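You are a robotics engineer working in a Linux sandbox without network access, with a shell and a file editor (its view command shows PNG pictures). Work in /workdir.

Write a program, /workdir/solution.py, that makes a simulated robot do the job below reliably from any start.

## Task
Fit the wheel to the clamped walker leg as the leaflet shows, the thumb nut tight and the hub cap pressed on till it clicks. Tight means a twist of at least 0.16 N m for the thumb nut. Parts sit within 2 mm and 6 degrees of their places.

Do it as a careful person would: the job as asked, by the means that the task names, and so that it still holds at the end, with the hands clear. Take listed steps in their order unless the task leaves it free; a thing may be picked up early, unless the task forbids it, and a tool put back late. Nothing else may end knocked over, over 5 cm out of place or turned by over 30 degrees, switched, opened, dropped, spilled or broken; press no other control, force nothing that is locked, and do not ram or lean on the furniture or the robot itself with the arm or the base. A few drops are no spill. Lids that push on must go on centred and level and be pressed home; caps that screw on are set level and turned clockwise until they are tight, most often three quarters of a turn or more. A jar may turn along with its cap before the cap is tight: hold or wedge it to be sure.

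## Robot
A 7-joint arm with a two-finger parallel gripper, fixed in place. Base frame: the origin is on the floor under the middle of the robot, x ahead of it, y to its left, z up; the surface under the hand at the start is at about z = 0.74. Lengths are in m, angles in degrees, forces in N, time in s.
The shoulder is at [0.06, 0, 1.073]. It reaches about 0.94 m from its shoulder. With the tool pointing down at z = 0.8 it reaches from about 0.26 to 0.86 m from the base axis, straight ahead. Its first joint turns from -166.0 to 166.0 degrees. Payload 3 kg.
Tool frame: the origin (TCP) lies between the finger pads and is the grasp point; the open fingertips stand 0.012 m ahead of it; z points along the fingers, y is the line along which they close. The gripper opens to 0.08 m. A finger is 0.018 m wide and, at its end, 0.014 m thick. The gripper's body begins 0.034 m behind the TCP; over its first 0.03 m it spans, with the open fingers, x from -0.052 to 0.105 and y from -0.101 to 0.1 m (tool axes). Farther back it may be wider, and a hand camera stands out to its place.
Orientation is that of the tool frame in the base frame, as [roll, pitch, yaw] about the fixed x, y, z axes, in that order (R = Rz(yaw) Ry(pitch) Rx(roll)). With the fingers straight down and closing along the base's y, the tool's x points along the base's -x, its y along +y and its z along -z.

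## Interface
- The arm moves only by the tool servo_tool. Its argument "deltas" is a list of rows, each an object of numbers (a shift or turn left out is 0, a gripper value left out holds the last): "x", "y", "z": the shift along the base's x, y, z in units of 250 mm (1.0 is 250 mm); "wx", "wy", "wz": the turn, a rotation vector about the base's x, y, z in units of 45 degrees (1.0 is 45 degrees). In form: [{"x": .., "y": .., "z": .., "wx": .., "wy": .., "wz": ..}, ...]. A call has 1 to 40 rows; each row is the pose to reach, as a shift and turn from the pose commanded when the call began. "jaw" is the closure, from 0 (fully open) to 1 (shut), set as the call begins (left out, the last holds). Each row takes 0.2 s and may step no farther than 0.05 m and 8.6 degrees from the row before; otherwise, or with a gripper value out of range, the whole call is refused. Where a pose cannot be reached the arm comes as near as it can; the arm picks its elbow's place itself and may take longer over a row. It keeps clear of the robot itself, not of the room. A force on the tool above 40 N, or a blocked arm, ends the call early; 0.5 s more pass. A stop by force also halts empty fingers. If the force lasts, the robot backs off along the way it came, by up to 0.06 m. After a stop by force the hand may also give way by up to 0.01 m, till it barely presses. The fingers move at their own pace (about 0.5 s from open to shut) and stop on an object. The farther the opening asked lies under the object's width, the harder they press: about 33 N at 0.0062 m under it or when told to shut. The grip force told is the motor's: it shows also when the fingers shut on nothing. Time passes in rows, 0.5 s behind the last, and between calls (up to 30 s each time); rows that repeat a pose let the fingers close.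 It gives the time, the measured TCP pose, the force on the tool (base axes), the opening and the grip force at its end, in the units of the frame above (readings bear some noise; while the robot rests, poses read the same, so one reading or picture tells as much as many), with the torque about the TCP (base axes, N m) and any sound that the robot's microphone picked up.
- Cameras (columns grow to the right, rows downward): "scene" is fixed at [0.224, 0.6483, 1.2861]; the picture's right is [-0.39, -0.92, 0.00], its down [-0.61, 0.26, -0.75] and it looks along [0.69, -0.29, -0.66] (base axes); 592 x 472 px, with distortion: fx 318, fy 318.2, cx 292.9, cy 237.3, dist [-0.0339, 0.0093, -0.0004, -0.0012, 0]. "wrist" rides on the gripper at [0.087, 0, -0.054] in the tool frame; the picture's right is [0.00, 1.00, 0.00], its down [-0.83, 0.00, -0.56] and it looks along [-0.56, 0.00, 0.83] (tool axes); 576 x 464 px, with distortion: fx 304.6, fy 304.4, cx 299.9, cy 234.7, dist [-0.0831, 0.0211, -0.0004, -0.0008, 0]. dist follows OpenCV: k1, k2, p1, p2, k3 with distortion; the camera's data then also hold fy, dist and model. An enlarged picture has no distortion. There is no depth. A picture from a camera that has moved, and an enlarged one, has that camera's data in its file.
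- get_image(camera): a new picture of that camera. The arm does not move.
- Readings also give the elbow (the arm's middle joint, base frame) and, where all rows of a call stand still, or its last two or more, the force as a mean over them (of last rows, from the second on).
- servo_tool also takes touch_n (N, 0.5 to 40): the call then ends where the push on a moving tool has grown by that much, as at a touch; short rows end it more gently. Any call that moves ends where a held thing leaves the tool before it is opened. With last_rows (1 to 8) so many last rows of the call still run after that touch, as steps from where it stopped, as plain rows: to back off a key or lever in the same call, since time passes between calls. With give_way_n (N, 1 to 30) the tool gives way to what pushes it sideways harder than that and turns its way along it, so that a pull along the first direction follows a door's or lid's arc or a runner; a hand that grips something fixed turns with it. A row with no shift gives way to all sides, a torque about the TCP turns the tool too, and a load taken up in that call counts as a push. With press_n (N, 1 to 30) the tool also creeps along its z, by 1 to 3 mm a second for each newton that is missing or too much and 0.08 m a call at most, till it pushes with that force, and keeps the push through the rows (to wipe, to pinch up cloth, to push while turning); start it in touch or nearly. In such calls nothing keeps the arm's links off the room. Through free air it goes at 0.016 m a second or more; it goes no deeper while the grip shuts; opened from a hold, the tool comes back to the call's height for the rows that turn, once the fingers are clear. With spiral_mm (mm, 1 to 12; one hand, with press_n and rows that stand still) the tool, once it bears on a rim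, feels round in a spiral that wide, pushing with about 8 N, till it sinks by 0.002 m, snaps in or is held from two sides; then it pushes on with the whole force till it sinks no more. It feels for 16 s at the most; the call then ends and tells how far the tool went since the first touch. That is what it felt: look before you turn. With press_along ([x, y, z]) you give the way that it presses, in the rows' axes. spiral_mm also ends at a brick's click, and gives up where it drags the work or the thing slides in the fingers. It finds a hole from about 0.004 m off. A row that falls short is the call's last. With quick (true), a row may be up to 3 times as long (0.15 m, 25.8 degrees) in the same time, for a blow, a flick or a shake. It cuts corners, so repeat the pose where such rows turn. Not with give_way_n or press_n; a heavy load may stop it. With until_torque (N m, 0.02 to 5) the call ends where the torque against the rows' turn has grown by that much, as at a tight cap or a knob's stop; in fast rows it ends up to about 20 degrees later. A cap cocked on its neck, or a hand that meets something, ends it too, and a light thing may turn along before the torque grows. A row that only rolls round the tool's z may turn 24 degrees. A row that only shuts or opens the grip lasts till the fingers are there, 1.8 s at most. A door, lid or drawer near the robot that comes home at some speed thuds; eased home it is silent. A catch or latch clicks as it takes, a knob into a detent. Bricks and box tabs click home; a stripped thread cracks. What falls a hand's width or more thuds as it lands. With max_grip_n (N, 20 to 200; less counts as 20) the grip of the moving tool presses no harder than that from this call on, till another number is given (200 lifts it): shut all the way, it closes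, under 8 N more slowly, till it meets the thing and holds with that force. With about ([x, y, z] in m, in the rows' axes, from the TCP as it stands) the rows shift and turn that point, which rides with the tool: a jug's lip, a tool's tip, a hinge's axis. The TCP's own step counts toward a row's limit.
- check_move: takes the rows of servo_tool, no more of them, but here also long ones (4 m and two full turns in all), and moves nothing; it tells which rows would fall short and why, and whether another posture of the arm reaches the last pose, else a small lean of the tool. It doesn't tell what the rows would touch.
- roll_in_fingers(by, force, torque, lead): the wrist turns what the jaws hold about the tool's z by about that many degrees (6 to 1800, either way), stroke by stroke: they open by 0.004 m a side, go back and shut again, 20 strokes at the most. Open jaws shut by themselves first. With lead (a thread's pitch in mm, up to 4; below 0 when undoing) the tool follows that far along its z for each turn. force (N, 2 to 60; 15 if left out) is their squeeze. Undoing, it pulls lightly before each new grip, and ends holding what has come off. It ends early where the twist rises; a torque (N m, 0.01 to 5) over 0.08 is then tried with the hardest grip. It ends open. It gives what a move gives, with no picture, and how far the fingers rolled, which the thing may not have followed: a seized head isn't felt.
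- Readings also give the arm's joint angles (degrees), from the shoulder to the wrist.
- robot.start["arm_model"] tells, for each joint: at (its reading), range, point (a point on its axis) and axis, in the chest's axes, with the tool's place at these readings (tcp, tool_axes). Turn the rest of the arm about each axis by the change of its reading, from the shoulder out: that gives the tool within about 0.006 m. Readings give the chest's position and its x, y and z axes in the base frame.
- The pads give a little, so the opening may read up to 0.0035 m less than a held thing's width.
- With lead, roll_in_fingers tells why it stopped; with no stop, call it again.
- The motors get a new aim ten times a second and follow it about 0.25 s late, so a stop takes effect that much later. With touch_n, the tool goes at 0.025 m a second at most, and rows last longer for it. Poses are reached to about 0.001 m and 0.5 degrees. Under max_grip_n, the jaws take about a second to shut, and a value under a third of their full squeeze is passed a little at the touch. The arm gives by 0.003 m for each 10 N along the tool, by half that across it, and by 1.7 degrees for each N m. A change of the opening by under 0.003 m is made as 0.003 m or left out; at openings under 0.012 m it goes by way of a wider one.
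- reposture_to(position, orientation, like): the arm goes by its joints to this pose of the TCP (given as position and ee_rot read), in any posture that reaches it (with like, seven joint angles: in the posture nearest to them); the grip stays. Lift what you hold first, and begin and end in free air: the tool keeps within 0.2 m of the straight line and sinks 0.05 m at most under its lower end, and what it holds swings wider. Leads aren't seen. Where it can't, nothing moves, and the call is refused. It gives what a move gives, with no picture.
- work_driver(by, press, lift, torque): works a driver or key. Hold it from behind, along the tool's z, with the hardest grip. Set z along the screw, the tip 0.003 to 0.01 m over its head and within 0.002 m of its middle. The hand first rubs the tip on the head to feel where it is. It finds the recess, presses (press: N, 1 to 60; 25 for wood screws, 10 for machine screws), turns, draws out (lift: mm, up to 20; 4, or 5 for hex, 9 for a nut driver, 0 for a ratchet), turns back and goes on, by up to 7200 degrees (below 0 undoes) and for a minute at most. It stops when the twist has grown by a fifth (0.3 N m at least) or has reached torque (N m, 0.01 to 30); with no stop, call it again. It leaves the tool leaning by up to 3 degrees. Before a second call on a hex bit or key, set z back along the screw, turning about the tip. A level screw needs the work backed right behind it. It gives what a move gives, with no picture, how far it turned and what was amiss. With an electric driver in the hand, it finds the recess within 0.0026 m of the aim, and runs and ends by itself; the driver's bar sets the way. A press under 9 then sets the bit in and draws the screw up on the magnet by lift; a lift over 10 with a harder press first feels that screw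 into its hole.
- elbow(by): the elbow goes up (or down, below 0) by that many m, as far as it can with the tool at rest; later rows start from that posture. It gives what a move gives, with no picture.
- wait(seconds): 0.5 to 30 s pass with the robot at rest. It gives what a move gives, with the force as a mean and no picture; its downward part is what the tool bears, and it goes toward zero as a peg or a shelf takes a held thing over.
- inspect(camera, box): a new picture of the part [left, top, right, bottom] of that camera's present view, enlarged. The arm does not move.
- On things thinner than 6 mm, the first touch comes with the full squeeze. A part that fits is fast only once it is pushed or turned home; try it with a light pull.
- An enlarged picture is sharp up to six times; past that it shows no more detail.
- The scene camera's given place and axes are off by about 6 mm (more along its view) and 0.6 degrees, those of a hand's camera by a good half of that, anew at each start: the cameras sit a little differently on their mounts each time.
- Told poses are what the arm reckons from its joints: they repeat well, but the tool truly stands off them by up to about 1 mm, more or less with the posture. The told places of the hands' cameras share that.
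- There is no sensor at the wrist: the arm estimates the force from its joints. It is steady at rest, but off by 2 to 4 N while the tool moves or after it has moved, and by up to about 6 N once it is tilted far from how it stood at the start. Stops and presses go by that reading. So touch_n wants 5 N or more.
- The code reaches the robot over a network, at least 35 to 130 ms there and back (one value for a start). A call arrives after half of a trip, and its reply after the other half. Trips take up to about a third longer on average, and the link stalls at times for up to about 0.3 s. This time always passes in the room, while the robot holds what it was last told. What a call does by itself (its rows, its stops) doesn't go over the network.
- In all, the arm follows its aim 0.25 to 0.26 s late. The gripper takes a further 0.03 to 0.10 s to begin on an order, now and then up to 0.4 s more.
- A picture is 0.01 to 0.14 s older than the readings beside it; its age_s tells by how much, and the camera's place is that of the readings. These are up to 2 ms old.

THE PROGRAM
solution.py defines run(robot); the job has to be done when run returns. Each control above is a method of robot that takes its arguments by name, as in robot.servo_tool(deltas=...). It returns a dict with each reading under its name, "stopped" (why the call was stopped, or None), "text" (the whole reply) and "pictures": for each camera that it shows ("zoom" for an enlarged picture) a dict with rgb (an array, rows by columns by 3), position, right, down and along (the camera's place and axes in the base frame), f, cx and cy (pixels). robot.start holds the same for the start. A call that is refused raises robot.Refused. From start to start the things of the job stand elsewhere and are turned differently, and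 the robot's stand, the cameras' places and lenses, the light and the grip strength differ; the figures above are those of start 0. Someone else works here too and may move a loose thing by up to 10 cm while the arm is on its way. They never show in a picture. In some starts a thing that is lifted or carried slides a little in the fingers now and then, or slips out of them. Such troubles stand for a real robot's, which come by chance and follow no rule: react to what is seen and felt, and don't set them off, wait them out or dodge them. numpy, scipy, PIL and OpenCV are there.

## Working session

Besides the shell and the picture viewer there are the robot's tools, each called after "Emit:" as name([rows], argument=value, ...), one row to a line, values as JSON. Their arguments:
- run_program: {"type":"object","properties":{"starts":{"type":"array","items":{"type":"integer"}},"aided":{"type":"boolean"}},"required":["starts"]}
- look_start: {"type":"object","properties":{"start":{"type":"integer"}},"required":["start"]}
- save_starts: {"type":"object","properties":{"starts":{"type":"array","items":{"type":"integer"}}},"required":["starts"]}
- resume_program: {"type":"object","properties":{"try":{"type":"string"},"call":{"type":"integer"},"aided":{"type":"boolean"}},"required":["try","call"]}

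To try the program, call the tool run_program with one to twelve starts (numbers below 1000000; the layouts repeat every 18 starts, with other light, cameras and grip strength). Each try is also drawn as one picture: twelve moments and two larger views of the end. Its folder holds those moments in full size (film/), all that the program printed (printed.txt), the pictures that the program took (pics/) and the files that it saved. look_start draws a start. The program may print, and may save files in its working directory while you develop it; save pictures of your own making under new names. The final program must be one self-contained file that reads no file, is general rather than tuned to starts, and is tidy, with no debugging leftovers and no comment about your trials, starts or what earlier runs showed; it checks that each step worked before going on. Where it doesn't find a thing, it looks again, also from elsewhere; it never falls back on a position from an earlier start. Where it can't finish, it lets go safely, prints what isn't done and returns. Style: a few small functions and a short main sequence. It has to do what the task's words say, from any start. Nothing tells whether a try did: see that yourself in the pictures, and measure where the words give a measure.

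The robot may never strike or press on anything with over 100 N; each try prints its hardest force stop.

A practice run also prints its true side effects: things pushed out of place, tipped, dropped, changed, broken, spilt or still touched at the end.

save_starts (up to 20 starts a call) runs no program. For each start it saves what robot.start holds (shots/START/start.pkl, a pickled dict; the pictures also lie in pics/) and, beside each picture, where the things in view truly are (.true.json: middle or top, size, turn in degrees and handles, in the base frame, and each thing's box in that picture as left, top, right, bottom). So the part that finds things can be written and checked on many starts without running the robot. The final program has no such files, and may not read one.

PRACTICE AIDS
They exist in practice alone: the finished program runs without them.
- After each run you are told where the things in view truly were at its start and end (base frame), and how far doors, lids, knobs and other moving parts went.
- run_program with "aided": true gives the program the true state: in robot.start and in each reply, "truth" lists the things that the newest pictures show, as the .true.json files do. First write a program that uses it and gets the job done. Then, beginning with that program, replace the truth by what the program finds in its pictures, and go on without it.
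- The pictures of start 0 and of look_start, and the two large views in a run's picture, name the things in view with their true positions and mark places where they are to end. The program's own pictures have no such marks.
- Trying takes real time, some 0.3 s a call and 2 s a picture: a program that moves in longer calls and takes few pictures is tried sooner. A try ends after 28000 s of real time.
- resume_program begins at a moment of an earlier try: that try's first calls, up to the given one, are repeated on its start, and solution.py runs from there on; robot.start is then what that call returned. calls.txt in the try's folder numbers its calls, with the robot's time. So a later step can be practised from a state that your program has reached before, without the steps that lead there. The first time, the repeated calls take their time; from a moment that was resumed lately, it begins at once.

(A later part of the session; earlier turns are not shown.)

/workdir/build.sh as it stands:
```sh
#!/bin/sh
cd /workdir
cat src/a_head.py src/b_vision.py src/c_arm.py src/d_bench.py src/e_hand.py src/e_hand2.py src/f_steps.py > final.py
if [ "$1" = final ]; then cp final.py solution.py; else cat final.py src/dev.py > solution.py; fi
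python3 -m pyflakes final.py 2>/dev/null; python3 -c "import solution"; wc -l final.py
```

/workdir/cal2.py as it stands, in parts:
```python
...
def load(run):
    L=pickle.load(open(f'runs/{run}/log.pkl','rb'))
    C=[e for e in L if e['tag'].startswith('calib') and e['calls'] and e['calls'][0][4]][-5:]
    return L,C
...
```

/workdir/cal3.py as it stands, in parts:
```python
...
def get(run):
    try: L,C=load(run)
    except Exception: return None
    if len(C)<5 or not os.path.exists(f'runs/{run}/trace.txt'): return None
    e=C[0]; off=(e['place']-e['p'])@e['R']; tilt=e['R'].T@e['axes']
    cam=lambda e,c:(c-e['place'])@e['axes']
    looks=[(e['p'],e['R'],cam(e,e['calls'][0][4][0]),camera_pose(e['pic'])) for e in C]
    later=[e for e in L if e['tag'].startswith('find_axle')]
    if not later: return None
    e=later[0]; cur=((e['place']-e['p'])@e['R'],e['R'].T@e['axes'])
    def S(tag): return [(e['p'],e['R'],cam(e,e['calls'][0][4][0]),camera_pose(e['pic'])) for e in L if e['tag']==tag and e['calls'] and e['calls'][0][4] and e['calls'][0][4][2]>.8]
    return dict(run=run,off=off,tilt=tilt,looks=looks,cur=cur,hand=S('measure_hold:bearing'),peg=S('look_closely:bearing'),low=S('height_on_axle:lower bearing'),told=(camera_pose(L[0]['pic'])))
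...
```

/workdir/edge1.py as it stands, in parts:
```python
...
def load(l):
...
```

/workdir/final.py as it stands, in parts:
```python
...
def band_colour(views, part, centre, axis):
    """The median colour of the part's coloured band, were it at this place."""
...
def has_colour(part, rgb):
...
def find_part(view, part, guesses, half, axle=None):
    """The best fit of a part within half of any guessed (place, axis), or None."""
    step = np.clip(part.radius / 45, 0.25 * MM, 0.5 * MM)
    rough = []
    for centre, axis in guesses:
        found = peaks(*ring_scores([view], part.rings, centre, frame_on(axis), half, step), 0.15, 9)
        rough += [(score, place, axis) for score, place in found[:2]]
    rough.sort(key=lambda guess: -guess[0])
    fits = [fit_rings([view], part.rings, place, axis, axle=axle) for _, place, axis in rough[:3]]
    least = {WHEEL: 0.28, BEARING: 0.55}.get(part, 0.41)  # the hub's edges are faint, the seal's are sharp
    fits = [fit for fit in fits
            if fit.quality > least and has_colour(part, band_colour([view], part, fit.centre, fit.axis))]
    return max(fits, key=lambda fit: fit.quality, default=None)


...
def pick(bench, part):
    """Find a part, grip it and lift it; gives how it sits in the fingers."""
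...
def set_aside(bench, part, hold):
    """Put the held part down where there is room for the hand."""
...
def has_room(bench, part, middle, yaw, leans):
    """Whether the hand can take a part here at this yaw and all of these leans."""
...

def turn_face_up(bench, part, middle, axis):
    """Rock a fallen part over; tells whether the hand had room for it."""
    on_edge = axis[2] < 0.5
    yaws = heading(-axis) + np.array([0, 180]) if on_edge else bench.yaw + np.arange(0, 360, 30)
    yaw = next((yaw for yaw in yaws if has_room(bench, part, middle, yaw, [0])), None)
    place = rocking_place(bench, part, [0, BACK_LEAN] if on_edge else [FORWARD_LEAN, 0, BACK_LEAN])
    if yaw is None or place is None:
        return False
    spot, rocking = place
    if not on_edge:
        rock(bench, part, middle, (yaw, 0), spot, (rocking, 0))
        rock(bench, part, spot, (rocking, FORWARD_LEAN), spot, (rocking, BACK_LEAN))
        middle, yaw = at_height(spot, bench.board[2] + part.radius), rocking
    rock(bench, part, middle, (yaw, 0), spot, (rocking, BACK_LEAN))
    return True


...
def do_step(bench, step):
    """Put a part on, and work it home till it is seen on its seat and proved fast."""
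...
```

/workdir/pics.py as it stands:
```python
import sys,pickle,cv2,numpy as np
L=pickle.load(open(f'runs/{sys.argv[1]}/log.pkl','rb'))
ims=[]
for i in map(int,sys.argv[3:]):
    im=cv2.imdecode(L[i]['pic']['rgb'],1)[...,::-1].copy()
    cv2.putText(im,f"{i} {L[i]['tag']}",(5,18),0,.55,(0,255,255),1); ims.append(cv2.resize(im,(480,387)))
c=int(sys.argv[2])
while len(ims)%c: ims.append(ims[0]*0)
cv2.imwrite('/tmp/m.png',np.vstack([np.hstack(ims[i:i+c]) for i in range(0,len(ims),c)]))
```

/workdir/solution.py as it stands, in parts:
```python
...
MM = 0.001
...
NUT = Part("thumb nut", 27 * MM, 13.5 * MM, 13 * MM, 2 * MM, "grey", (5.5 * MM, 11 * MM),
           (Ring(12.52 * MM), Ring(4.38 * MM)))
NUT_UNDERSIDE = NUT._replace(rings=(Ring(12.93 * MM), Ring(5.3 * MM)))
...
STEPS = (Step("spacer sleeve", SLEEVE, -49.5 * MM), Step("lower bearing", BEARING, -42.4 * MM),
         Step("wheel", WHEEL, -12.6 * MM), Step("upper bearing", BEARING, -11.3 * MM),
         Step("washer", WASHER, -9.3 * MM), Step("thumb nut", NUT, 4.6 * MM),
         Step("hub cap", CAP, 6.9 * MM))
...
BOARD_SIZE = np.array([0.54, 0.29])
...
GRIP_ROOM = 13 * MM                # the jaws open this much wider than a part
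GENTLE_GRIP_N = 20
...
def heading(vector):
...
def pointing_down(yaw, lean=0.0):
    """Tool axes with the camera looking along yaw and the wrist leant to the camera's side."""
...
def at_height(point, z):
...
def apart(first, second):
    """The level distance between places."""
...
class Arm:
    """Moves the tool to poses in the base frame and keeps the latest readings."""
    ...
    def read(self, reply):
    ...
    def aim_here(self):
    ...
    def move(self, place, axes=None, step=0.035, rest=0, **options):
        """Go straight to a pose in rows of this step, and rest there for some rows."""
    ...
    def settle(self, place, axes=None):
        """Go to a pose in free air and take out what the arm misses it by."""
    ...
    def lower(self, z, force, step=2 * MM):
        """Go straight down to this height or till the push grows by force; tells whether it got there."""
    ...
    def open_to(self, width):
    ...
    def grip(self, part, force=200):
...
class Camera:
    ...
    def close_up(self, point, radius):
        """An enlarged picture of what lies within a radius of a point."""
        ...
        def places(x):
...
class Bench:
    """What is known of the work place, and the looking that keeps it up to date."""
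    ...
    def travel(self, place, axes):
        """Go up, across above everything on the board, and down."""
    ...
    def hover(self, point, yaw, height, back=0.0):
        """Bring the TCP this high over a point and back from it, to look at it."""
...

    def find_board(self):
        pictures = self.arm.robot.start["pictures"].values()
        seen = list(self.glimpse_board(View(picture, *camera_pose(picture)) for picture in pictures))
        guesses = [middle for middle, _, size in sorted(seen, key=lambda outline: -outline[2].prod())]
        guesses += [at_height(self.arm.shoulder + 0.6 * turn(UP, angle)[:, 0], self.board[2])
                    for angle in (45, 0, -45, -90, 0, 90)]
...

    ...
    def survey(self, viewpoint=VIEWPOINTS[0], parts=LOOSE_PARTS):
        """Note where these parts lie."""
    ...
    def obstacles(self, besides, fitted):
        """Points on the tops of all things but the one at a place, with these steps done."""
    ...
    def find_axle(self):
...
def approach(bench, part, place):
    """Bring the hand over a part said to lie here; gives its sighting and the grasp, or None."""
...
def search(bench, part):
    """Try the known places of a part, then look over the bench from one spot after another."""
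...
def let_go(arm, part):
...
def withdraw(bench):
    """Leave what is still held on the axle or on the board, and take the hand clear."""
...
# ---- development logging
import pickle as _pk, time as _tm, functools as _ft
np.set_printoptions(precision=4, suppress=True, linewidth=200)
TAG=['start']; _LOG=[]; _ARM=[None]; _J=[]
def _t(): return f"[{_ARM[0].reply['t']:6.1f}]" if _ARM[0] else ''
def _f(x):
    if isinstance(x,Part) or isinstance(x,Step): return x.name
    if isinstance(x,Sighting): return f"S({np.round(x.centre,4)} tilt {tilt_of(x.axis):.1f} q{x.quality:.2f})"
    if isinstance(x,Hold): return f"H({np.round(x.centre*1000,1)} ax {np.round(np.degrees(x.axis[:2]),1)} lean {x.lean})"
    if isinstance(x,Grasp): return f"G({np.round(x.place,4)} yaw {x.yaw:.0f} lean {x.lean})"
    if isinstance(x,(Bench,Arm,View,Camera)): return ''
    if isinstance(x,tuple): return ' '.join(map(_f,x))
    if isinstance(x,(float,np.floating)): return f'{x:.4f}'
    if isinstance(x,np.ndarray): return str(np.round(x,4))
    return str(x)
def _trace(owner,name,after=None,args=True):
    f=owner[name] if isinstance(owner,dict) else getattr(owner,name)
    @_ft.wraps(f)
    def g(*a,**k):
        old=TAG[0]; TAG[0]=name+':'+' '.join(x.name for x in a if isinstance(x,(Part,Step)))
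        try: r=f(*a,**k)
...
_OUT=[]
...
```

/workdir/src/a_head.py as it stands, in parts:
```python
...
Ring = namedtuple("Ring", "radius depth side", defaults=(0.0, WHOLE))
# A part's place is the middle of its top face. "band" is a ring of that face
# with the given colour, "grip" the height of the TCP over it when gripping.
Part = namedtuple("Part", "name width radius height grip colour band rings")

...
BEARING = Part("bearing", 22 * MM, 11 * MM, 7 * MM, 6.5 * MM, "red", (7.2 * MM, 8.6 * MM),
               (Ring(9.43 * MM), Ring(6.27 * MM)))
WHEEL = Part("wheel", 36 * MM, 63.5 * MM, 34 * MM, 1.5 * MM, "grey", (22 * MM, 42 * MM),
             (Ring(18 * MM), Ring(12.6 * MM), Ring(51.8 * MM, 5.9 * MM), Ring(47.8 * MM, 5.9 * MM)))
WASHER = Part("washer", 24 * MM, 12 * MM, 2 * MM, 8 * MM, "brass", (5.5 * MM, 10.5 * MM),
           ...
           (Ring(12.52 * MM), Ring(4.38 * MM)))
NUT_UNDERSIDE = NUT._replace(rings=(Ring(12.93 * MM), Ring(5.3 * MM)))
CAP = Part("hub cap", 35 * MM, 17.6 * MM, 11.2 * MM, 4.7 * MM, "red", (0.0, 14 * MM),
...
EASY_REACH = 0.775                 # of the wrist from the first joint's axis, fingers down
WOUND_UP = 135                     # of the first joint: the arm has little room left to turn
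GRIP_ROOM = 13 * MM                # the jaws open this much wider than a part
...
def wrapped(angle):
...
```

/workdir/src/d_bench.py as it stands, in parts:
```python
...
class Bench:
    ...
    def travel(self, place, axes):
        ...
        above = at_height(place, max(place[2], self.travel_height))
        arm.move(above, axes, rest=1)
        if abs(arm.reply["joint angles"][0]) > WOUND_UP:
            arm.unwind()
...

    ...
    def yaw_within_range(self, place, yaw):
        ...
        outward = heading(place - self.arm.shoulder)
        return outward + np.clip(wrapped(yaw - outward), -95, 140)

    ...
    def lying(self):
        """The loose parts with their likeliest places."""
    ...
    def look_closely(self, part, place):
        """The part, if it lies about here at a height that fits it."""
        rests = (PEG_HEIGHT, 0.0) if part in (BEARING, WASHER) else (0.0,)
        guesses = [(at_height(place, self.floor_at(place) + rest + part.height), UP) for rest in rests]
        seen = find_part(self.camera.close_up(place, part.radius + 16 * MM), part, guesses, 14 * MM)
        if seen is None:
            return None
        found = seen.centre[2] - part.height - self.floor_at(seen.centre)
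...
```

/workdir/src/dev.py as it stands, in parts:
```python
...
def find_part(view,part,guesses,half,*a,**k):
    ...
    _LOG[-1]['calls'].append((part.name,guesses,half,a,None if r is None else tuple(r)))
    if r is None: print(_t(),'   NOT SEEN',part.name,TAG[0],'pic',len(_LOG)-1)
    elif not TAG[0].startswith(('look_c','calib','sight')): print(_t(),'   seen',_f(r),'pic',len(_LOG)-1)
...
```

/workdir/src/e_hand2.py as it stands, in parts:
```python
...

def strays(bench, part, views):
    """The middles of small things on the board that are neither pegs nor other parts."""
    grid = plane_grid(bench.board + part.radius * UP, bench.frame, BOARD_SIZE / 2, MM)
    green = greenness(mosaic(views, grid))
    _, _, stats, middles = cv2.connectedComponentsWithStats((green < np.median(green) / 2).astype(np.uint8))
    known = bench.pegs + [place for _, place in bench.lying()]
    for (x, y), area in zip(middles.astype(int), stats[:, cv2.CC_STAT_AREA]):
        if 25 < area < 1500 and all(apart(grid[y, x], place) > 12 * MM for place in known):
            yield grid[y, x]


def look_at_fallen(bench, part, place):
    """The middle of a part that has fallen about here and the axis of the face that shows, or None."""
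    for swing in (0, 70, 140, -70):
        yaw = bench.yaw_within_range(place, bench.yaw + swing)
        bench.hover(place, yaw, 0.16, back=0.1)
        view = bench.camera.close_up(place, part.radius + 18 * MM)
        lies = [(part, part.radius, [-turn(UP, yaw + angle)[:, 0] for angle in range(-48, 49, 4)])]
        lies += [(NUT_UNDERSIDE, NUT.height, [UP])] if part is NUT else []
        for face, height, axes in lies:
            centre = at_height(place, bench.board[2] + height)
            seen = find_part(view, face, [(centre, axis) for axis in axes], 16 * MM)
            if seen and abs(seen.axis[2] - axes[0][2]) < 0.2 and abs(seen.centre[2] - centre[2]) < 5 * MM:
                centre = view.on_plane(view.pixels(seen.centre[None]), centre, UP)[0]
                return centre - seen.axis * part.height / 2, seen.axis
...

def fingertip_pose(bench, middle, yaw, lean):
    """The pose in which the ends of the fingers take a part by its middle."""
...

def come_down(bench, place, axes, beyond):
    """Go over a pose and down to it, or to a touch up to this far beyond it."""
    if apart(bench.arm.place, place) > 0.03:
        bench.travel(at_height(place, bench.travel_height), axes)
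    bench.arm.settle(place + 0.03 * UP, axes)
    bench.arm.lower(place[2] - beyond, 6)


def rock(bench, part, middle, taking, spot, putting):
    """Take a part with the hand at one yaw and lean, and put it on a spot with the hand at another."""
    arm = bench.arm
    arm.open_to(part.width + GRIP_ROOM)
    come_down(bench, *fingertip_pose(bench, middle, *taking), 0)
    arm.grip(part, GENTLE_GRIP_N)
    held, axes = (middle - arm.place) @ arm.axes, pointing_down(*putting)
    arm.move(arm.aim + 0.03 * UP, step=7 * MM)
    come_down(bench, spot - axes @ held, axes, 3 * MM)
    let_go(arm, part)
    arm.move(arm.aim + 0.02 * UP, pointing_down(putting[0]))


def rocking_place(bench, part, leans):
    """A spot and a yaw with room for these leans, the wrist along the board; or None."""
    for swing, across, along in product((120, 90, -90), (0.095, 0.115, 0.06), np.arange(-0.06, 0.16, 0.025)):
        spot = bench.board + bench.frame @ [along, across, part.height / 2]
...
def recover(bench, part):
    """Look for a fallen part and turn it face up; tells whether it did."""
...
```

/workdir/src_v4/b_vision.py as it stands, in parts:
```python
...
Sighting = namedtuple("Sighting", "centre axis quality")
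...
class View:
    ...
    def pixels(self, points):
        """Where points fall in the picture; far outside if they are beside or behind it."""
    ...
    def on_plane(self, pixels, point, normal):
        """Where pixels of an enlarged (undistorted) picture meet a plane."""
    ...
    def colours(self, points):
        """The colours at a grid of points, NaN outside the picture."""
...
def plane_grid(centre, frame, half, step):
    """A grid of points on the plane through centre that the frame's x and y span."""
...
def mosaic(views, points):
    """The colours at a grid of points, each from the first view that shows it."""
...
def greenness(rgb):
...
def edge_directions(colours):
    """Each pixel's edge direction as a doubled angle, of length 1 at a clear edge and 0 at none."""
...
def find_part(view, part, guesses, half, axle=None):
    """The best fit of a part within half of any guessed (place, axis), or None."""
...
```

```bash
cd /workdir; python3 - <<'EOF'
p='src/b_vision.py'; s=open(p).read()
s=s.rstrip('\n')+'''


def find_on_edge(view, part, centre, half):
    """The best match of the oblong that a part on its edge shows from above, within half of centre."""
    step = 0.5 * MM
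    outline = np.zeros(np.round(np.array([part.width, part.height]) / step / 2).astype(int) * 2 + 1)
    outline[:, [0, -1]], outline[[0, -1]] = 1, -1
    inner = np.s_[len(outline):-len(outline), len(outline):-len(outline)]
    matches = []
    for frame in (turn(UP, angle) for angle in range(0, 180, 4)):
        grid = plane_grid(centre, frame, half + len(outline) * step, step)
        scores = cv2.filter2D(edge_directions(view.colours(grid))[0], -1, outline / np.abs(outline).sum())
        best = scores[inner].argmax()
        matches.append(Sighting(grid[inner].reshape(-1, 3)[best], frame[:, 0], scores[inner].max()))
    return max(matches, key=lambda match: match.quality)


'''
open(p,'w').write(s)
p='src/e_hand2.py'; s=open(p).read()
i=s.index("def strays"); j=s.index("def fingertip_pose")
s=s[:i]+'''def strays(bench, part, views):
    """The middles of small things on the board that are not accounted for."""
    grid = plane_grid(bench.board + part.radius * UP, bench.frame, BOARD_SIZE / 2 - 0.01, MM)
    green = greenness(mosaic(views, grid))
    _, _, stats, middles = cv2.connectedComponentsWithStats((green < np.median(green) / 2).astype(np.uint8))
    known = bench.obstacles(bench.arm.shoulder, bench.fitted)
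    return [grid[y, x] for (x, y), area in zip(middles.astype(int), stats[:, cv2.CC_STAT_AREA])
            if 25 < area < 1500 and apart(grid[y, x], known).min() > 8 * MM]


def look_at_fallen(bench, part, place):
    """The middle and axis of a part that has fallen about here, seen from straight above, or None."""
    bench.hover(place, heading(place - bench.arm.shoulder) + 90, 0.16, back=-0.075)
    view = bench.camera.close_up(place, part.radius + 16 * MM)
    top = at_height(place, bench.board[2] + part.height)
    seen = find_part(view, NUT_UNDERSIDE, [(top, UP)], 14 * MM) if part is NUT else None
    if seen:
        return view.on_plane(view.pixels(seen.centre[None]), top, UP)[0] - part.height / 2 * UP, UP
    seen = find_on_edge(view, part, place, 10 * MM)
    print("EDGE", part.name, place, seen)
    return (seen.centre, seen.axis) if seen.quality > 0.5 else None


'''+s[j:]
i=s.index("def come_down"); j=s.index("def rocking_place")
s=s[:i]+'''def come_down(bench, place, axes, beyond):
    """Go over a pose and down to it, or to a touch up to this far beyond it."""
    arm = bench.arm
    if apart(arm.place, place) > 0.03 or arm.axes[:, 1] @ axes[:, 1] < 0.99:
        bench.travel(at_height(place, bench.travel_height), pointing_down(bench.yaw))
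        arm.move(arm.aim, axes)
    arm.settle(place + 0.03 * UP, axes)
    arm.lower(place[2] - beyond, 6)


def rock(bench, part, middle, taking, spot, putting):
    """Take a part with the hand at one yaw and lean, and put it on a spot with the hand at another."""
    arm = bench.arm
    arm.open_to(part.width + GRIP_ROOM)
    come_down(bench, *fingertip_pose(bench, middle, *taking), 0)
    arm.grip(part, GENTLE_GRIP_N)
    held, axes = (middle - arm.place) @ arm.axes, pointing_down(*putting)
    arm.move(arm.aim + 0.03 * UP, step=7 * MM)
    come_down(bench, spot - axes @ held, axes, 3 * MM)
    let_go(arm, part)
    arm.move(arm.aim + 0.02 * UP, pointing_down(putting[0]))


'''+s[j:]
open(p,'w').write(s)
EOF
cat > mkres.py <<'EOF'
import sys,pickle,re,os,numpy as np
run,n,part,body=sys.argv[1:5]
L=pickle.load(open(f'runs/{run}/log.pkl','rb')); l=L[-1]
off=(l['place']-l['p'])@l['R']; tilt=l['R'].T@l['axes']
T=open(f'runs/{run}/trace.txt').read()
num=lambda s:[float(x) for x in s.split()]
m=re.search(r'find_board.*?\[([^\]]*)\] yaw (\S+)',T[T.index('find_board')-0:]); board=num(m.group(1)); yaw=float(m.group(2))
axle=num(re.findall(r'(?:find_axle.*?|axle )\[([^\]]*)\]',T)[-1]); board[2]=axle[2]-0.115
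os.system('./build.sh >/dev/null')
open('solution.py','a').write(f'''
import pickle
PART={part}
def setup(robot):
    S=pickle.load(open('/workdir/shots/5003/start.pkl','rb'))
    class Proxy:
        def __getattr__(self,k): return getattr(robot,k)
    r=Proxy(); r.start=dict(robot.start,arm_model=S['arm_model'],pictures=robot.get_image(camera='wrist')['pictures'])
    for k in ('position','ee_rot','ft_force','grip_width','chest position','joint angles','elbow','t'): r.start.setdefault(k,S[k])
    arm=Arm(r); bench=Bench(arm)
    arm.read(robot.wait(seconds=0.5)); arm.aim_here()
    bench.camera.offset=np.array({off.tolist()}); bench.camera.tilt=np.array({tilt.tolist()})
    bench.board=np.array({board}); bench.frame=turn(UP,{yaw+90}); bench.axle=np.array({axle})
    bench.fitted=list(STEPS[:{n}])
    return bench
def print(*a):
    s=' '.join(map(str,a)); _OUT.append(s)
    if any(k in s for k in ('EDGE','turn_face','rocking_place','Another','!')): _b.print(s[:200])
'''+open(body).read())
EOF
cat > /tmp/rec.py <<'EOF'
def _run0(robot):
    bench=setup(robot)
    try:
        bench.survey(); bench.places[PART]=[]
        _b.print(recover(bench,PART))
        bench.survey()
        _b.print(approach(bench,PART,bench.places[PART][0]) if bench.places[PART] else 'not seen flat')
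    except (Stuck,Missed) as t: _b.print('Stuck',t)
    withdraw(bench)
EOF
python3 mkres.py 039_start4002 4 WASHER /tmp/rec.py; for r in 039_start4002 047_start0 047_start1 047_start7 047_start15; do tail -1 runs/$r/calls.txt; done; awk '$2>250 && $2<262' runs/039_start4002/calls.txt | head -8
```

```text
250 342.9 s servo_tool
725 1054.4 s servo_tool
436 624.0 s servo_tool
247 400.0 s servo_tool
497 754.0 s servo_tool
159 251.2 s servo_tool
160 252.2 s servo_tool
161 252.3 s inspect
162 254.8 s servo_tool
163 254.9 s inspect
164 257.4 s servo_tool
165 257.5 s inspect
166 257.6 s inspect
```

Emit:
resume_program(try="039_start4002", call=164)

```text
start 4002: the program ran to its end; ended at 304 s after 36 calls; force stops 0; side effects: none; picture: runs/048_start4002/film.png
truly, at the start (base frame, m): spacer sleeve middle [0.38, 0.449, 0.756], turned -17.0 degrees; wheel bearing middle [0.405, 0.22, 0.759], turned -90.0 degrees; walker wheel middle [0.505, 0.608, 0.766], turned -136.0 degrees; wheel bearing middle [0.48, 0.22, 0.759], turned -90.0 degrees; brass washer middle [0.405, 0.295, 0.758], turned -90.0 degrees; thumb nut middle [0.444, 0.409, 0.755], turned 132.0 degrees; hub cap middle [0.47, 0.476, 0.757], turned 133.0 degrees; day cup middle [0.56, 0.026, 0.755], turned -90.0 degrees; day cup middle [0.56, -0.047, 0.755], turned -90.0 degrees; day cup middle [0.63, 0.047, 0.755], turned -90.0 degrees; day cup middle [0.63, -0.025, 0.755], turned -90.0 degrees; day cup middle [0.56, -0.12, 0.755], turned -90.0 degrees
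truly, at the end (base frame, m): wheel bearing middle [0.565, 0.44, 0.849], turned -77.0 degrees; walker wheel middle [0.566, 0.439, 0.834], turned -136.0 degrees; brass washer middle [0.453, 0.458, 0.76], turned -8.0 degrees; thumb nut middle [0.444, 0.409, 0.755], turned 132.0 degrees; hub cap middle [0.422, 0.479, 0.757], turned 113.0 degrees; clamped walker leg middle [0.565, 0.332, 0.806], turned -90.0 degrees; wheel kit board middle [0.48, 0.42, 0.75], turned -90.0 degrees; day cup middle [0.56, 0.026, 0.755], turned -90.0 degrees; day cup middle [0.63, 0.047, 0.755], turned -90.0 degrees; walker wheel leaflet middle [0.811, 0.35, 0.873], turned -74.0 degrees; day cup middle [0.56, -0.047, 0.755], turned -90.0 degrees
EDGE washer [0.4775 0.2239 0.7615] Sighting(centre=array([0.4717, 0.2203, 0.7615]), axis=array([-0.9976,  0.0698,  0.    ]), quality=np.float32(0.4186232))
EDGE washer [0.4515 0.4589 0.7615] Sighting(centre=array([0.4515, 0.4589, 0.7615]), axis=array([0.1045, 0.9945, 0.    ]), quality=np.float32(0.83007276))
[ 278.0] rocking_place  washer [0, -50] -> [0.3875 0.3589 0.7505] 120.0000 
[ 278.0] turn_face_up  washer [0.4515 0.4589 0.7615] [0.1045 0.9945 0.    ] -> False 
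EDGE washer [0.4045 0.2239 0.7615] Sighting(centre=array([0.3965, 0.2169, 0.7615]), axis=array([-0.9976,  0.0698,  0.    ]), quality=np.float32(0.46915323))
EDGE washer [0.4045 0.2969 0.7615] Sighting(centre=array([0.3967, 0.2929, 0.7615]), axis=array([-0.9976,  0.0698,  0.    ]), quality=np.float32(0.5057901))
[ 283.9] rocking_place  washer [0, -50] -> [0.3875 0.3589 0.7505] 120.0000 
Stuck the washer is not in the fingers
```

```bash
cd /workdir; sed -i 's/seen.quality > 0.5 else/seen.quality > 0.58 else/' src/e_hand2.py; python3 mkres.py 047_start15 5 NUT /tmp/rec.py; awk '$2>582 && $2<600' runs/047_start15/calls.txt | head -5;  awk '$2>839 && $2<860' runs/047_start0/calls.txt | head -5; awk '$2>472 && $2<490' runs/047_start1/calls.txt | head -5; awk '$2>134 && $2<150' runs/047_start7/calls.txt | head -5
```

```text
365 582.6 s servo_tool
366 584.3 s servo_tool
367 587.8 s servo_tool
368 587.9 s inspect
369 590.3 s servo_tool
575 840.7 s servo_tool
576 842.7 s servo_tool
577 842.8 s inspect
578 845.1 s servo_tool
579 845.2 s inspect
305 472.4 s servo_tool
306 474.0 s servo_tool
307 477.6 s servo_tool
308 477.7 s inspect
309 480.3 s servo_tool
83 134.8 s servo_tool
84 136.5 s servo_tool
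85 140.3 s servo_tool
86 141.0 s servo_tool
87 141.1 s inspect
```

Emit:
resume_program(try="047_start15", call=497)

```text
start 15: the program ran to its end; ended at 834 s after 57 calls; force stops 0; side effects: none; picture: runs/049_start15/film.png
truly, at the start (base frame, m): spacer sleeve middle [0.53, 0.406, 0.756], turned 19.0 degrees; wheel bearing middle [0.555, 0.22, 0.759], turned -90.0 degrees; walker wheel middle [0.525, 0.626, 0.766], turned -163.0 degrees; wheel bearing middle [0.63, 0.22, 0.759], turned -90.0 degrees; brass washer middle [0.555, 0.295, 0.758], turned -90.0 degrees; thumb nut middle [0.621, 0.427, 0.755], turned -167.0 degrees; hub cap middle [0.629, 0.488, 0.757], turned 141.0 degrees; day cup middle [0.71, -0.047, 0.755], turned -90.0 degrees; day cup middle [0.71, -0.12, 0.755], turned -90.0 degrees; day cup middle [0.71, 0.026, 0.755], turned -90.0 degrees; day cup middle [0.78, -0.097, 0.755], turned -90.0 degrees; day cup middle [0.78, -0.025, 0.755], turned -90.0 degrees; day cup middle [0.78, 0.047, 0.755], turned -90.0 degrees
truly, at the end (base frame, m): walker wheel middle [0.716, 0.44, 0.834], turned -163.0 degrees; brass washer middle [0.715, 0.441, 0.854], turned -90.0 degrees; thumb nut middle [0.535, 0.369, 0.755], turned 105.0 degrees; hub cap middle [0.582, 0.5, 0.757], turned 145.0 degrees; wheel kit board middle [0.63, 0.42, 0.75], turned -90.0 degrees; clamped walker leg middle [0.715, 0.333, 0.806], turned -90.0 degrees
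[ 756.2]    ! out of reach, approached as far as the arm can: row 1 (row 1: joint 7 at its end (1 is at the shoulder) [0.496  0.439  0.9932] [ 2.1 -0.3  0.8] 0.0356
[ 762.1]    ! out of reach, approached as far as the arm can: row 1 (row 1: joint 2, 7 at its end (1 is at the shoulder) [0.4947 0.4391 0.9941] [ 0.4 -1.5  0. ] 0.0356
[ 764.2]    ! out of reach, approached as far as the arm can: row 1 (row 1: joint 2, 7 at its end (1 is at the shoulder) [0.4949 0.439  0.9943] [ 1.1 -1.8  0. ] 0.0356
EDGE thumb nut [0.6235 0.2329 0.7626] Sighting(centre=array([0.6241, 0.2342, 0.7626]), axis=array([0.9397, 0.342 , 0.    ]), quality=np.float32(0.4560149))
EDGE thumb nut [0.5515 0.2329 0.7626] Sighting(centre=array([0.5523, 0.226 , 0.7626]), axis=array([0.8829, 0.4695, 0.    ]), quality=np.float32(0.28626108))
EDGE thumb nut [0.5515 0.3039 0.7626] Sighting(centre=array([0.555 , 0.2939, 0.7626]), axis=array([1., 0., 0.]), quality=np.float32(0.34852266))
EDGE thumb nut [0.5375 0.3649 0.7626] Sighting(centre=array([0.5355, 0.3697, 0.7626]), axis=array([-0.1045,  0.9945,  0.    ]), quality=np.float32(0.62686545))
[ 776.6] rocking_place  thumb nut [0, -50] -> [0.5375 0.3649 0.7556] 120.0000 
[ 811.7]    ! stopped in row 13: touch [0.5357 0.368  0.7681] [-2.5  1.7 -0.8] 0.0257
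[ 816.3] turn_face_up  thumb nut [0.5355 0.3697 0.7626] [-0.1045  0.9945  0.    ] -> True 
True
(Sighting(centre=array([0.5339, 0.3693, 0.7621]), axis=array([ 0.0438, -0.0118,  0.999 ]), quality=np.float64(0.42777777777777776)), Grasp(place=array([0.5339, 0.3693, 0.7641]), yaw=np.float64(-1.4210854715202004e-14), lean=0))
```

```bash
cd /workdir; python3 - <<'EOF'
import pickle
L=pickle.load(open('runs/049_start15/log.pkl','rb'))
print([(i,l['tag']) for i,l in enumerate(L) if not l['tag'].startswith(('survey','start'))])
EOF
python3 pics.py 049_start15 3 12 15 22
```

```text
[(12, 'look_at_fallen:thumb nut'), (13, 'look_at_fallen:thumb nut'), (14, 'look_at_fallen:thumb nut'), (15, 'look_at_fallen:thumb nut'), (22, 'look_closely:thumb nut')]
```

View /tmp/m.png

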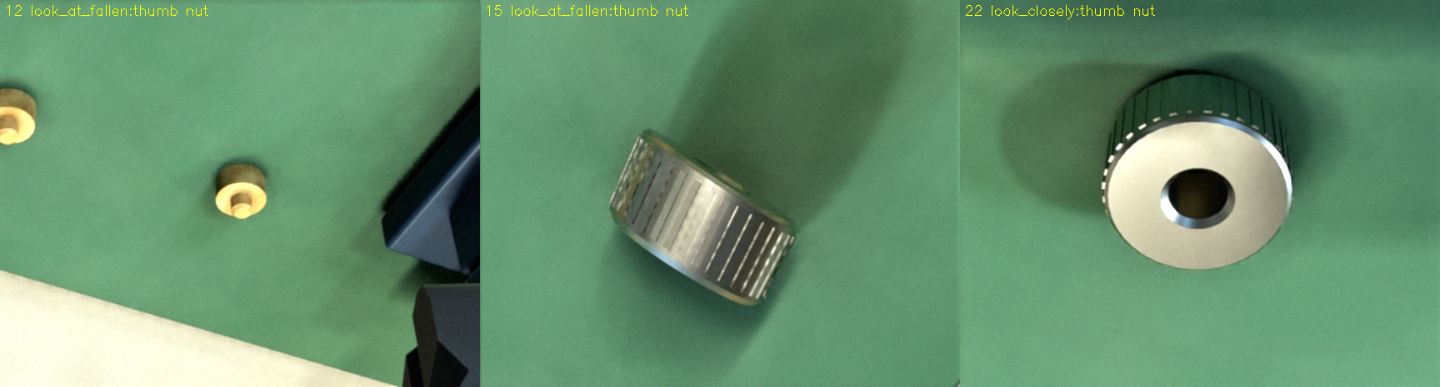

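```bash
cd /workdir; ./build.sh >/dev/null; cat > edge2.py <<'EOF'
import pickle,glob,numpy as np,cv2
from final import *
from edge1 import load
from multiprocessing import Pool
def job(f):
    cv2.setNumThreads(1); out=[]
    for i,l in enumerate(pickle.load(open(f,'rb'))):
        if l['tag']=='look_closely:thumb nut' and l['calls']:
            v=load(l); _,g,half,_,res=l['calls'][0]
            a,b=(find_part(v,p,g,half) for p in (NUT,NUT_UNDERSIDE))
            out.append((f.split('/')[1],i,round(a.quality,2) if a else 0,round(b.quality,2) if b else 0))
    return out
if __name__=='__main__':
    fs=[f for f in sorted(glob.glob('runs/*/log.pkl')) if int(f.split('/')[1][:3])>=16]
    with Pool(4) as p: R=sum(p.map(job,fs),[])
    A=np.array([r[2:] for r in R]); print(len(R),np.percentile(A[A[:,0]>0,0],[0,2,5,25,50]),np.percentile(A[A[:,0]>0,1],[50,90,100]))
    print([r for r in R if 0<r[2]<0.65 or r[3]>0.45])
EOF
time python3 edge2.py 2>&1 | sed 's/np.float64//g'
```

```text
96 [0.43   0.5128 0.584  0.75   0.78  ] [0.   0.42 0.86]
[('016_start6', 39, (0.49), (0.43)), ('017_start115', 45, (0.78), (0.5)), ('017_start118', 27, (0.69), (0.46)), ('018_start201', 39, (0.64), 0), ('018_start204', 38, (0.64), (0.42)), ('018_start205', 45, (0.58), 0), ('018_start208', 43, (0.59), (0.41)), ('039_start4003', 39, (0.57), 0), ('039_start4006', 37, (0.52), 0), ('041_start4020', 38, (0.62), (0.46)), ('044_start5003', 12, 0, (0.99)), ('049_start15', 22, (0.43), (0.86))]
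real	0m36.913s
user	0m56.223s
sys	0m15.601s
```

```bash
cd /workdir; python3 - <<'EOF'
def sub(p,a,b):
    s=open(p).read(); assert a in s,(p,a); open(p,'w').write(s.replace(a,b))
sub('src/a_head.py','''# with the given colour, "grip" the height of the TCP over it when gripping.
Part = namedtuple("Part", "name width radius height grip colour band rings")''','''# with the given colour, "grip" the height of the TCP over it when gripping, and
# "least" the share of its rings' edges that a fit has to find.
Part = namedtuple("Part", "name width radius height grip colour band rings least", defaults=(0.41,))''')
sub('src/a_head.py','(Ring(9.43 * MM), Ring(6.27 * MM)))','(Ring(9.43 * MM), Ring(6.27 * MM)), least=0.55)')
sub('src/a_head.py','Ring(47.8 * MM, 5.9 * MM)))','Ring(47.8 * MM, 5.9 * MM)),\n             least=0.28)')
sub('src/a_head.py','Ring(5.3 * MM)))','Ring(5.3 * MM)), least=0.58)')
sub('src/b_vision.py','''    least = {WHEEL: 0.28, BEARING: 0.55}.get(part, 0.41)  # the hub's edges are faint, the seal's are sharp
    fits = [fit for fit in fits
            if fit.quality > least and has_colour(part, band_colour([view], part, fit.centre, fit.axis))]
''','''    fits = [fit for fit in fits if fit.quality > part.least
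            and has_colour(part, band_colour([view], part, fit.centre, fit.axis))]
''')
sub('src/d_bench.py','''        """The part, if it lies about here at a height that fits it."""''','''        """The part, if it lies face up about here at a height that fits it."""''')
sub('src/d_bench.py','''        seen = find_part(self.camera.close_up(place, part.radius + 16 * MM), part, guesses, 14 * MM)
        if seen is None:
''','''        view = self.camera.close_up(place, part.radius + 16 * MM)
        seen = find_part(view, part, guesses, 14 * MM)
        if seen is None or part is NUT and find_part(view, NUT_UNDERSIDE, guesses, 14 * MM):
''')
sub('src/d_bench.py','''        arm.move(above, axes, rest=1)
        if abs(''','''        if arm.aim_axes[:, 1] @ axes[:, 1] < -0.5:  # the short way round may pass the wrist's stop
            arm.move(above, pointing_down(heading(place - arm.shoulder) + np.mean(WRIST_RANGE)))
        arm.move(above, axes, rest=1)
        if abs(''')
sub('src/d_bench.py','np.clip(wrapped(yaw - outward), -95, 140)','np.clip(wrapped(yaw - outward), *WRIST_RANGE)')
sub('src/a_head.py','WOUND_UP = 135','WRIST_RANGE = (-95, 140)           # of the yaw, from looking outward\nWOUND_UP = 135')
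p='src/e_hand2.py'
sub(p,'''    arm = bench.arm
    if apart(arm.place, place) > 0.03 or arm.axes[:, 1] @ axes[:, 1] < 0.99:
        bench.travel(at_height(place, bench.travel_height), pointing_down(bench.yaw))
        arm.move(arm.aim, axes)
''','''    arm = bench.arm
    if apart(arm.place, place) > 0.03 or arm.axes[:, 1] @ axes[:, 1] < 0.99:
        bench.travel(at_height(place, bench.travel_height), axes)
''')
sub(p,'> 0.58 else','> 0.55 else')
sub(p,'''def turn_face_up''','''def clear_around(bench, part, middle):
    """Move away the loose parts that lie close to a fallen one."""
    bench.places[part] = [middle + part.radius * UP]
    for other, place in bench.lying():
        if other is not part and apart(place, middle) < other.radius + part.radius + 0.035:
            set_aside(bench, other, pick(bench, other))


def turn_face_up''')
sub(p,'''    yaw = next((yaw for yaw in yaws if has_room(bench, part, middle, yaw, [0])), None)
''','''    if not any(has_room(bench, part, middle, yaw, [0]) for yaw in yaws):
        clear_around(bench, part, middle)
    yaw = next((yaw for yaw in yaws if has_room(bench, part, middle, yaw, [0])), None)
''')
sub('src/dev.py',"if r is None: print(","if r is None and part is NUT_UNDERSIDE: pass\n    elif r is None: print(")
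EOF
cat > /tmp/rec.py <<'EOF'
def _run0(robot):
    bench=setup(robot)
    bench.pegs=[bench.board+bench.frame@p for p in ([-0.2,0,0.014],[-0.2,0.075,0.014],[-0.125,0.075,0.009])]
    try:
        bench.survey()
        for step in STEPS[len(bench.fitted):]: do_step(bench,step)
        _b.print('done')
    except (Stuck,Missed) as t: _b.print('Stuck',t)
    withdraw(bench)
EOF
python3 mkres.py 039_start4002 4 WASHER /tmp/rec.py; awk 'length>110' final.py
```

```text
(no output)
```

Emit:
resume_program(try="039_start4002", call=164)

```text
start 4002: the program ran to its end; ended at 535 s after 279 calls; force stops 0; side effects: none; picture: runs/050_start4002/film.png
truly, at the start (base frame, m): spacer sleeve middle [0.38, 0.449, 0.756], turned -17.0 degrees; wheel bearing middle [0.405, 0.22, 0.759], turned -90.0 degrees; walker wheel middle [0.505, 0.608, 0.766], turned -136.0 degrees; wheel bearing middle [0.48, 0.22, 0.759], turned -90.0 degrees; brass washer middle [0.405, 0.295, 0.758], turned -90.0 degrees; thumb nut middle [0.444, 0.409, 0.755], turned 132.0 degrees; hub cap middle [0.47, 0.476, 0.757], turned 133.0 degrees; day cup middle [0.56, 0.026, 0.755], turned -90.0 degrees; day cup middle [0.56, -0.047, 0.755], turned -90.0 degrees; day cup middle [0.63, 0.047, 0.755], turned -90.0 degrees; day cup middle [0.63, -0.025, 0.755], turned -90.0 degrees; day cup middle [0.56, -0.12, 0.755], turned -90.0 degrees
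truly, at the end (base frame, m): wheel bearing middle [0.565, 0.44, 0.849], turned -77.0 degrees; walker wheel middle [0.566, 0.44, 0.834], turned -136.0 degrees; brass washer middle [0.453, 0.459, 0.76], turned -8.0 degrees; thumb nut middle [0.423, 0.4, 0.755], turned 97.0 degrees; hub cap middle [0.453, 0.58, 0.757], turned 123.0 degrees; clamped walker leg middle [0.565, 0.333, 0.806], turned -90.0 degrees; wheel kit board middle [0.48, 0.42, 0.75], turned -90.0 degrees; walker wheel leaflet middle [0.811, 0.35, 0.873], turned -74.0 degrees
EDGE washer [0.4525 0.4589 0.7615] Sighting(centre=array([0.452 , 0.459 , 0.7615]), axis=array([0.1736, 0.9848, 0.    ]), quality=np.float32(0.83970654))
[ 408.1]    ! stopped in row 4: the held thing left the tool [0.4436 0.4092 0.8609] [-1.5  0.3 -1.3] 0.0
Another attempt is needed: the thumb nut is not in the fingers.
EDGE washer [0.4545 0.4589 0.7615] Sighting(centre=array([0.4524, 0.4588, 0.7615]), axis=array([0.1736, 0.9848, 0.    ]), quality=np.float32(0.84035736))
[ 523.6]    ! stopped in row 14: touch [0.4227 0.3994 0.7637] [-1.7  2.   0.7] 0.0257
[ 526.0] rocking_place  washer [0, -50] -> [0.3875 0.4339 0.7505] 120.0000 
[ 526.0] turn_face_up  washer [0.4524 0.4588 0.7615] [0.1736 0.9848 0.    ] -> False 
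Stuck the washer is not to be found where the hand can take it
```

```bash
cd /workdir && cat build.sh && wc -l src/*.py && cat src/e_hand2.py
```

```text
#!/bin/sh
cd /workdir
cat src/a_head.py src/b_vision.py src/c_arm.py src/d_bench.py src/e_hand.py src/e_hand2.py src/f_steps.py > final.py
if [ "$1" = final ]; then cp final.py solution.py; else cat final.py src/dev.py > solution.py; fi
python3 -m pyflakes final.py 2>/dev/null; python3 -c "import solution"; wc -l final.py
  153 src/a_head.py
  208 src/b_vision.py
  157 src/c_arm.py
    7 src/cal_test.py
  265 src/d_bench.py
   82 src/dev.py
   24 src/drop.py
  166 src/e_hand.py
  115 src/e_hand2.py
  181 src/f_steps.py
   45 src/flat_test.py
   28 src/flip_setup.py
   44 src/lean_test.py
   25 src/rest_test.py
   22 src/topple.py
 1522 total
# ---------------------------------------------------------------- fallen parts
# A part that slipped may stand on its edge, and the nut may lie upside down. The
# hand turns it face up by taking it at one lean and putting it down at another.

FORWARD_LEAN, BACK_LEAN = 27, -50  # what the camera and its bracket allow over the board


def strays(bench, part, views):
    """The middles of small things on the board that are not accounted for."""
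    grid = plane_grid(bench.board + part.radius * UP, bench.frame, BOARD_SIZE / 2 - 0.01, MM)
    green = greenness(mosaic(views, grid))
    _, _, stats, middles = cv2.connectedComponentsWithStats((green < np.median(green) / 2).astype(np.uint8))
    known = bench.obstacles(bench.arm.shoulder, bench.fitted)
    return [grid[y, x] for (x, y), area in zip(middles.astype(int), stats[:, cv2.CC_STAT_AREA])
            if 25 < area < 1500 and apart(grid[y, x], known).min() > 8 * MM]


def look_at_fallen(bench, part, place):
    """The middle and axis of a part that has fallen about here, seen from straight above, or None."""
    bench.hover(place, heading(place - bench.arm.shoulder) + 90, 0.16, back=-0.075)
    view = bench.camera.close_up(place, part.radius + 16 * MM)
    top = at_height(place, bench.board[2] + part.height)
    seen = find_part(view, NUT_UNDERSIDE, [(top, UP)], 14 * MM) if part is NUT else None
    if seen:
        return view.on_plane(view.pixels(seen.centre[None]), top, UP)[0] - part.height / 2 * UP, UP
    seen = find_on_edge(view, part, place, 10 * MM)
    print("EDGE", part.name, place, seen)
    return (seen.centre, seen.axis) if seen.quality > 0.55 else None


def fingertip_pose(bench, middle, yaw, lean):
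    """The pose in which the ends of the fingers take a part by its middle."""
    axes = pointing_down(yaw, lean)
    lowest = np.abs(axes[2]) @ [9 * MM, 0, FINGERTIP]
    rise = max(5 * MM, bench.board[2] + lowest - middle[2])
    return middle + axes[:, 2] * rise / axes[2, 2], axes


def has_room(bench, part, middle, yaw, leans):
    """Whether the hand can take a part here at this yaw and all of these leans."""
    points = bench.obstacles(middle, bench.fitted)
    poses = [fingertip_pose(bench, middle, yaw, lean) for lean in leans]
    return (abs(wrapped(bench.yaw_within_range(middle, yaw) - yaw)) < 1
            and all(clearance(points, *pose, part.width + GRIP_ROOM) > 3 * MM for pose in poses)
            and bench.arm.can_reach(*poses))


def come_down(bench, place, axes, beyond):
    """Go over a pose and down to it, or to a touch up to this far beyond it."""
    arm = bench.arm
    if apart(arm.place, place) > 0.03 or arm.axes[:, 1] @ axes[:, 1] < 0.99:
        bench.travel(at_height(place, bench.travel_height), axes)
    arm.settle(place + 0.03 * UP, axes)
    arm.lower(place[2] - beyond, 6)


def rock(bench, part, middle, taking, spot, putting):
    """Take a part with the hand at one yaw and lean, and put it on a spot with the hand at another."""
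    arm = bench.arm
    arm.open_to(part.width + GRIP_ROOM)
    come_down(bench, *fingertip_pose(bench, middle, *taking), 0)
    arm.grip(part, GENTLE_GRIP_N)
    held, axes = (middle - arm.place) @ arm.axes, pointing_down(*putting)
    arm.move(arm.aim + 0.03 * UP, step=7 * MM)
    come_down(bench, spot - axes @ held, axes, 3 * MM)
    let_go(arm, part)
    arm.move(arm.aim + 0.02 * UP, pointing_down(putting[0]))


def rocking_place(bench, part, leans):
    """A spot and a yaw with room for these leans, the wrist along the board; or None."""
    for swing, across, along in product((120, 90, -90), (0.095, 0.115, 0.06), np.arange(-0.06, 0.16, 0.025)):
        spot = bench.board + bench.frame @ [along, across, part.height / 2]
        if has_room(bench, part, spot, bench.yaw + swing, leans):
            return spot, bench.yaw + swing
    return None


def clear_around(bench, part, middle):
    """Move away the loose parts that lie close to a fallen one."""
    bench.places[part] = [middle + part.radius * UP]
    for other, place in bench.lying():
        if other is not part and apart(place, middle) < other.radius + part.radius + 0.035:
            set_aside(bench, other, pick(bench, other))


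def turn_face_up(bench, part, middle, axis):
    """Rock a fallen part over; tells whether the hand had room for it."""
    on_edge = axis[2] < 0.5
    yaws = heading(-axis) + np.array([0, 180]) if on_edge else bench.yaw + np.arange(0, 360, 30)
    if not any(has_room(bench, part, middle, yaw, [0]) for yaw in yaws):
        clear_around(bench, part, middle)
    yaw = next((yaw for yaw in yaws if has_room(bench, part, middle, yaw, [0])), None)
    place = rocking_place(bench, part, [0, BACK_LEAN] if on_edge else [FORWARD_LEAN, 0, BACK_LEAN])
    if yaw is None or place is None:
        return False
    spot, rocking = place
    if not on_edge:
        rock(bench, part, middle, (yaw, 0), spot, (rocking, 0))
        rock(bench, part, spot, (rocking, FORWARD_LEAN), spot, (rocking, BACK_LEAN))
        middle, yaw = at_height(spot, bench.board[2] + part.radius), rocking
    rock(bench, part, middle, (yaw, 0), spot, (rocking, BACK_LEAN))
    return True


def recover(bench, part):
    """Look for a fallen part and turn it face up; tells whether it did."""
    for viewpoint in VIEWPOINTS[:3]:
        for place in strays(bench, part, bench.overview(viewpoint)[1]):
            fallen = look_at_fallen(bench, part, place)
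            if fallen and turn_face_up(bench, part, *fallen):
                return True
    return False
```

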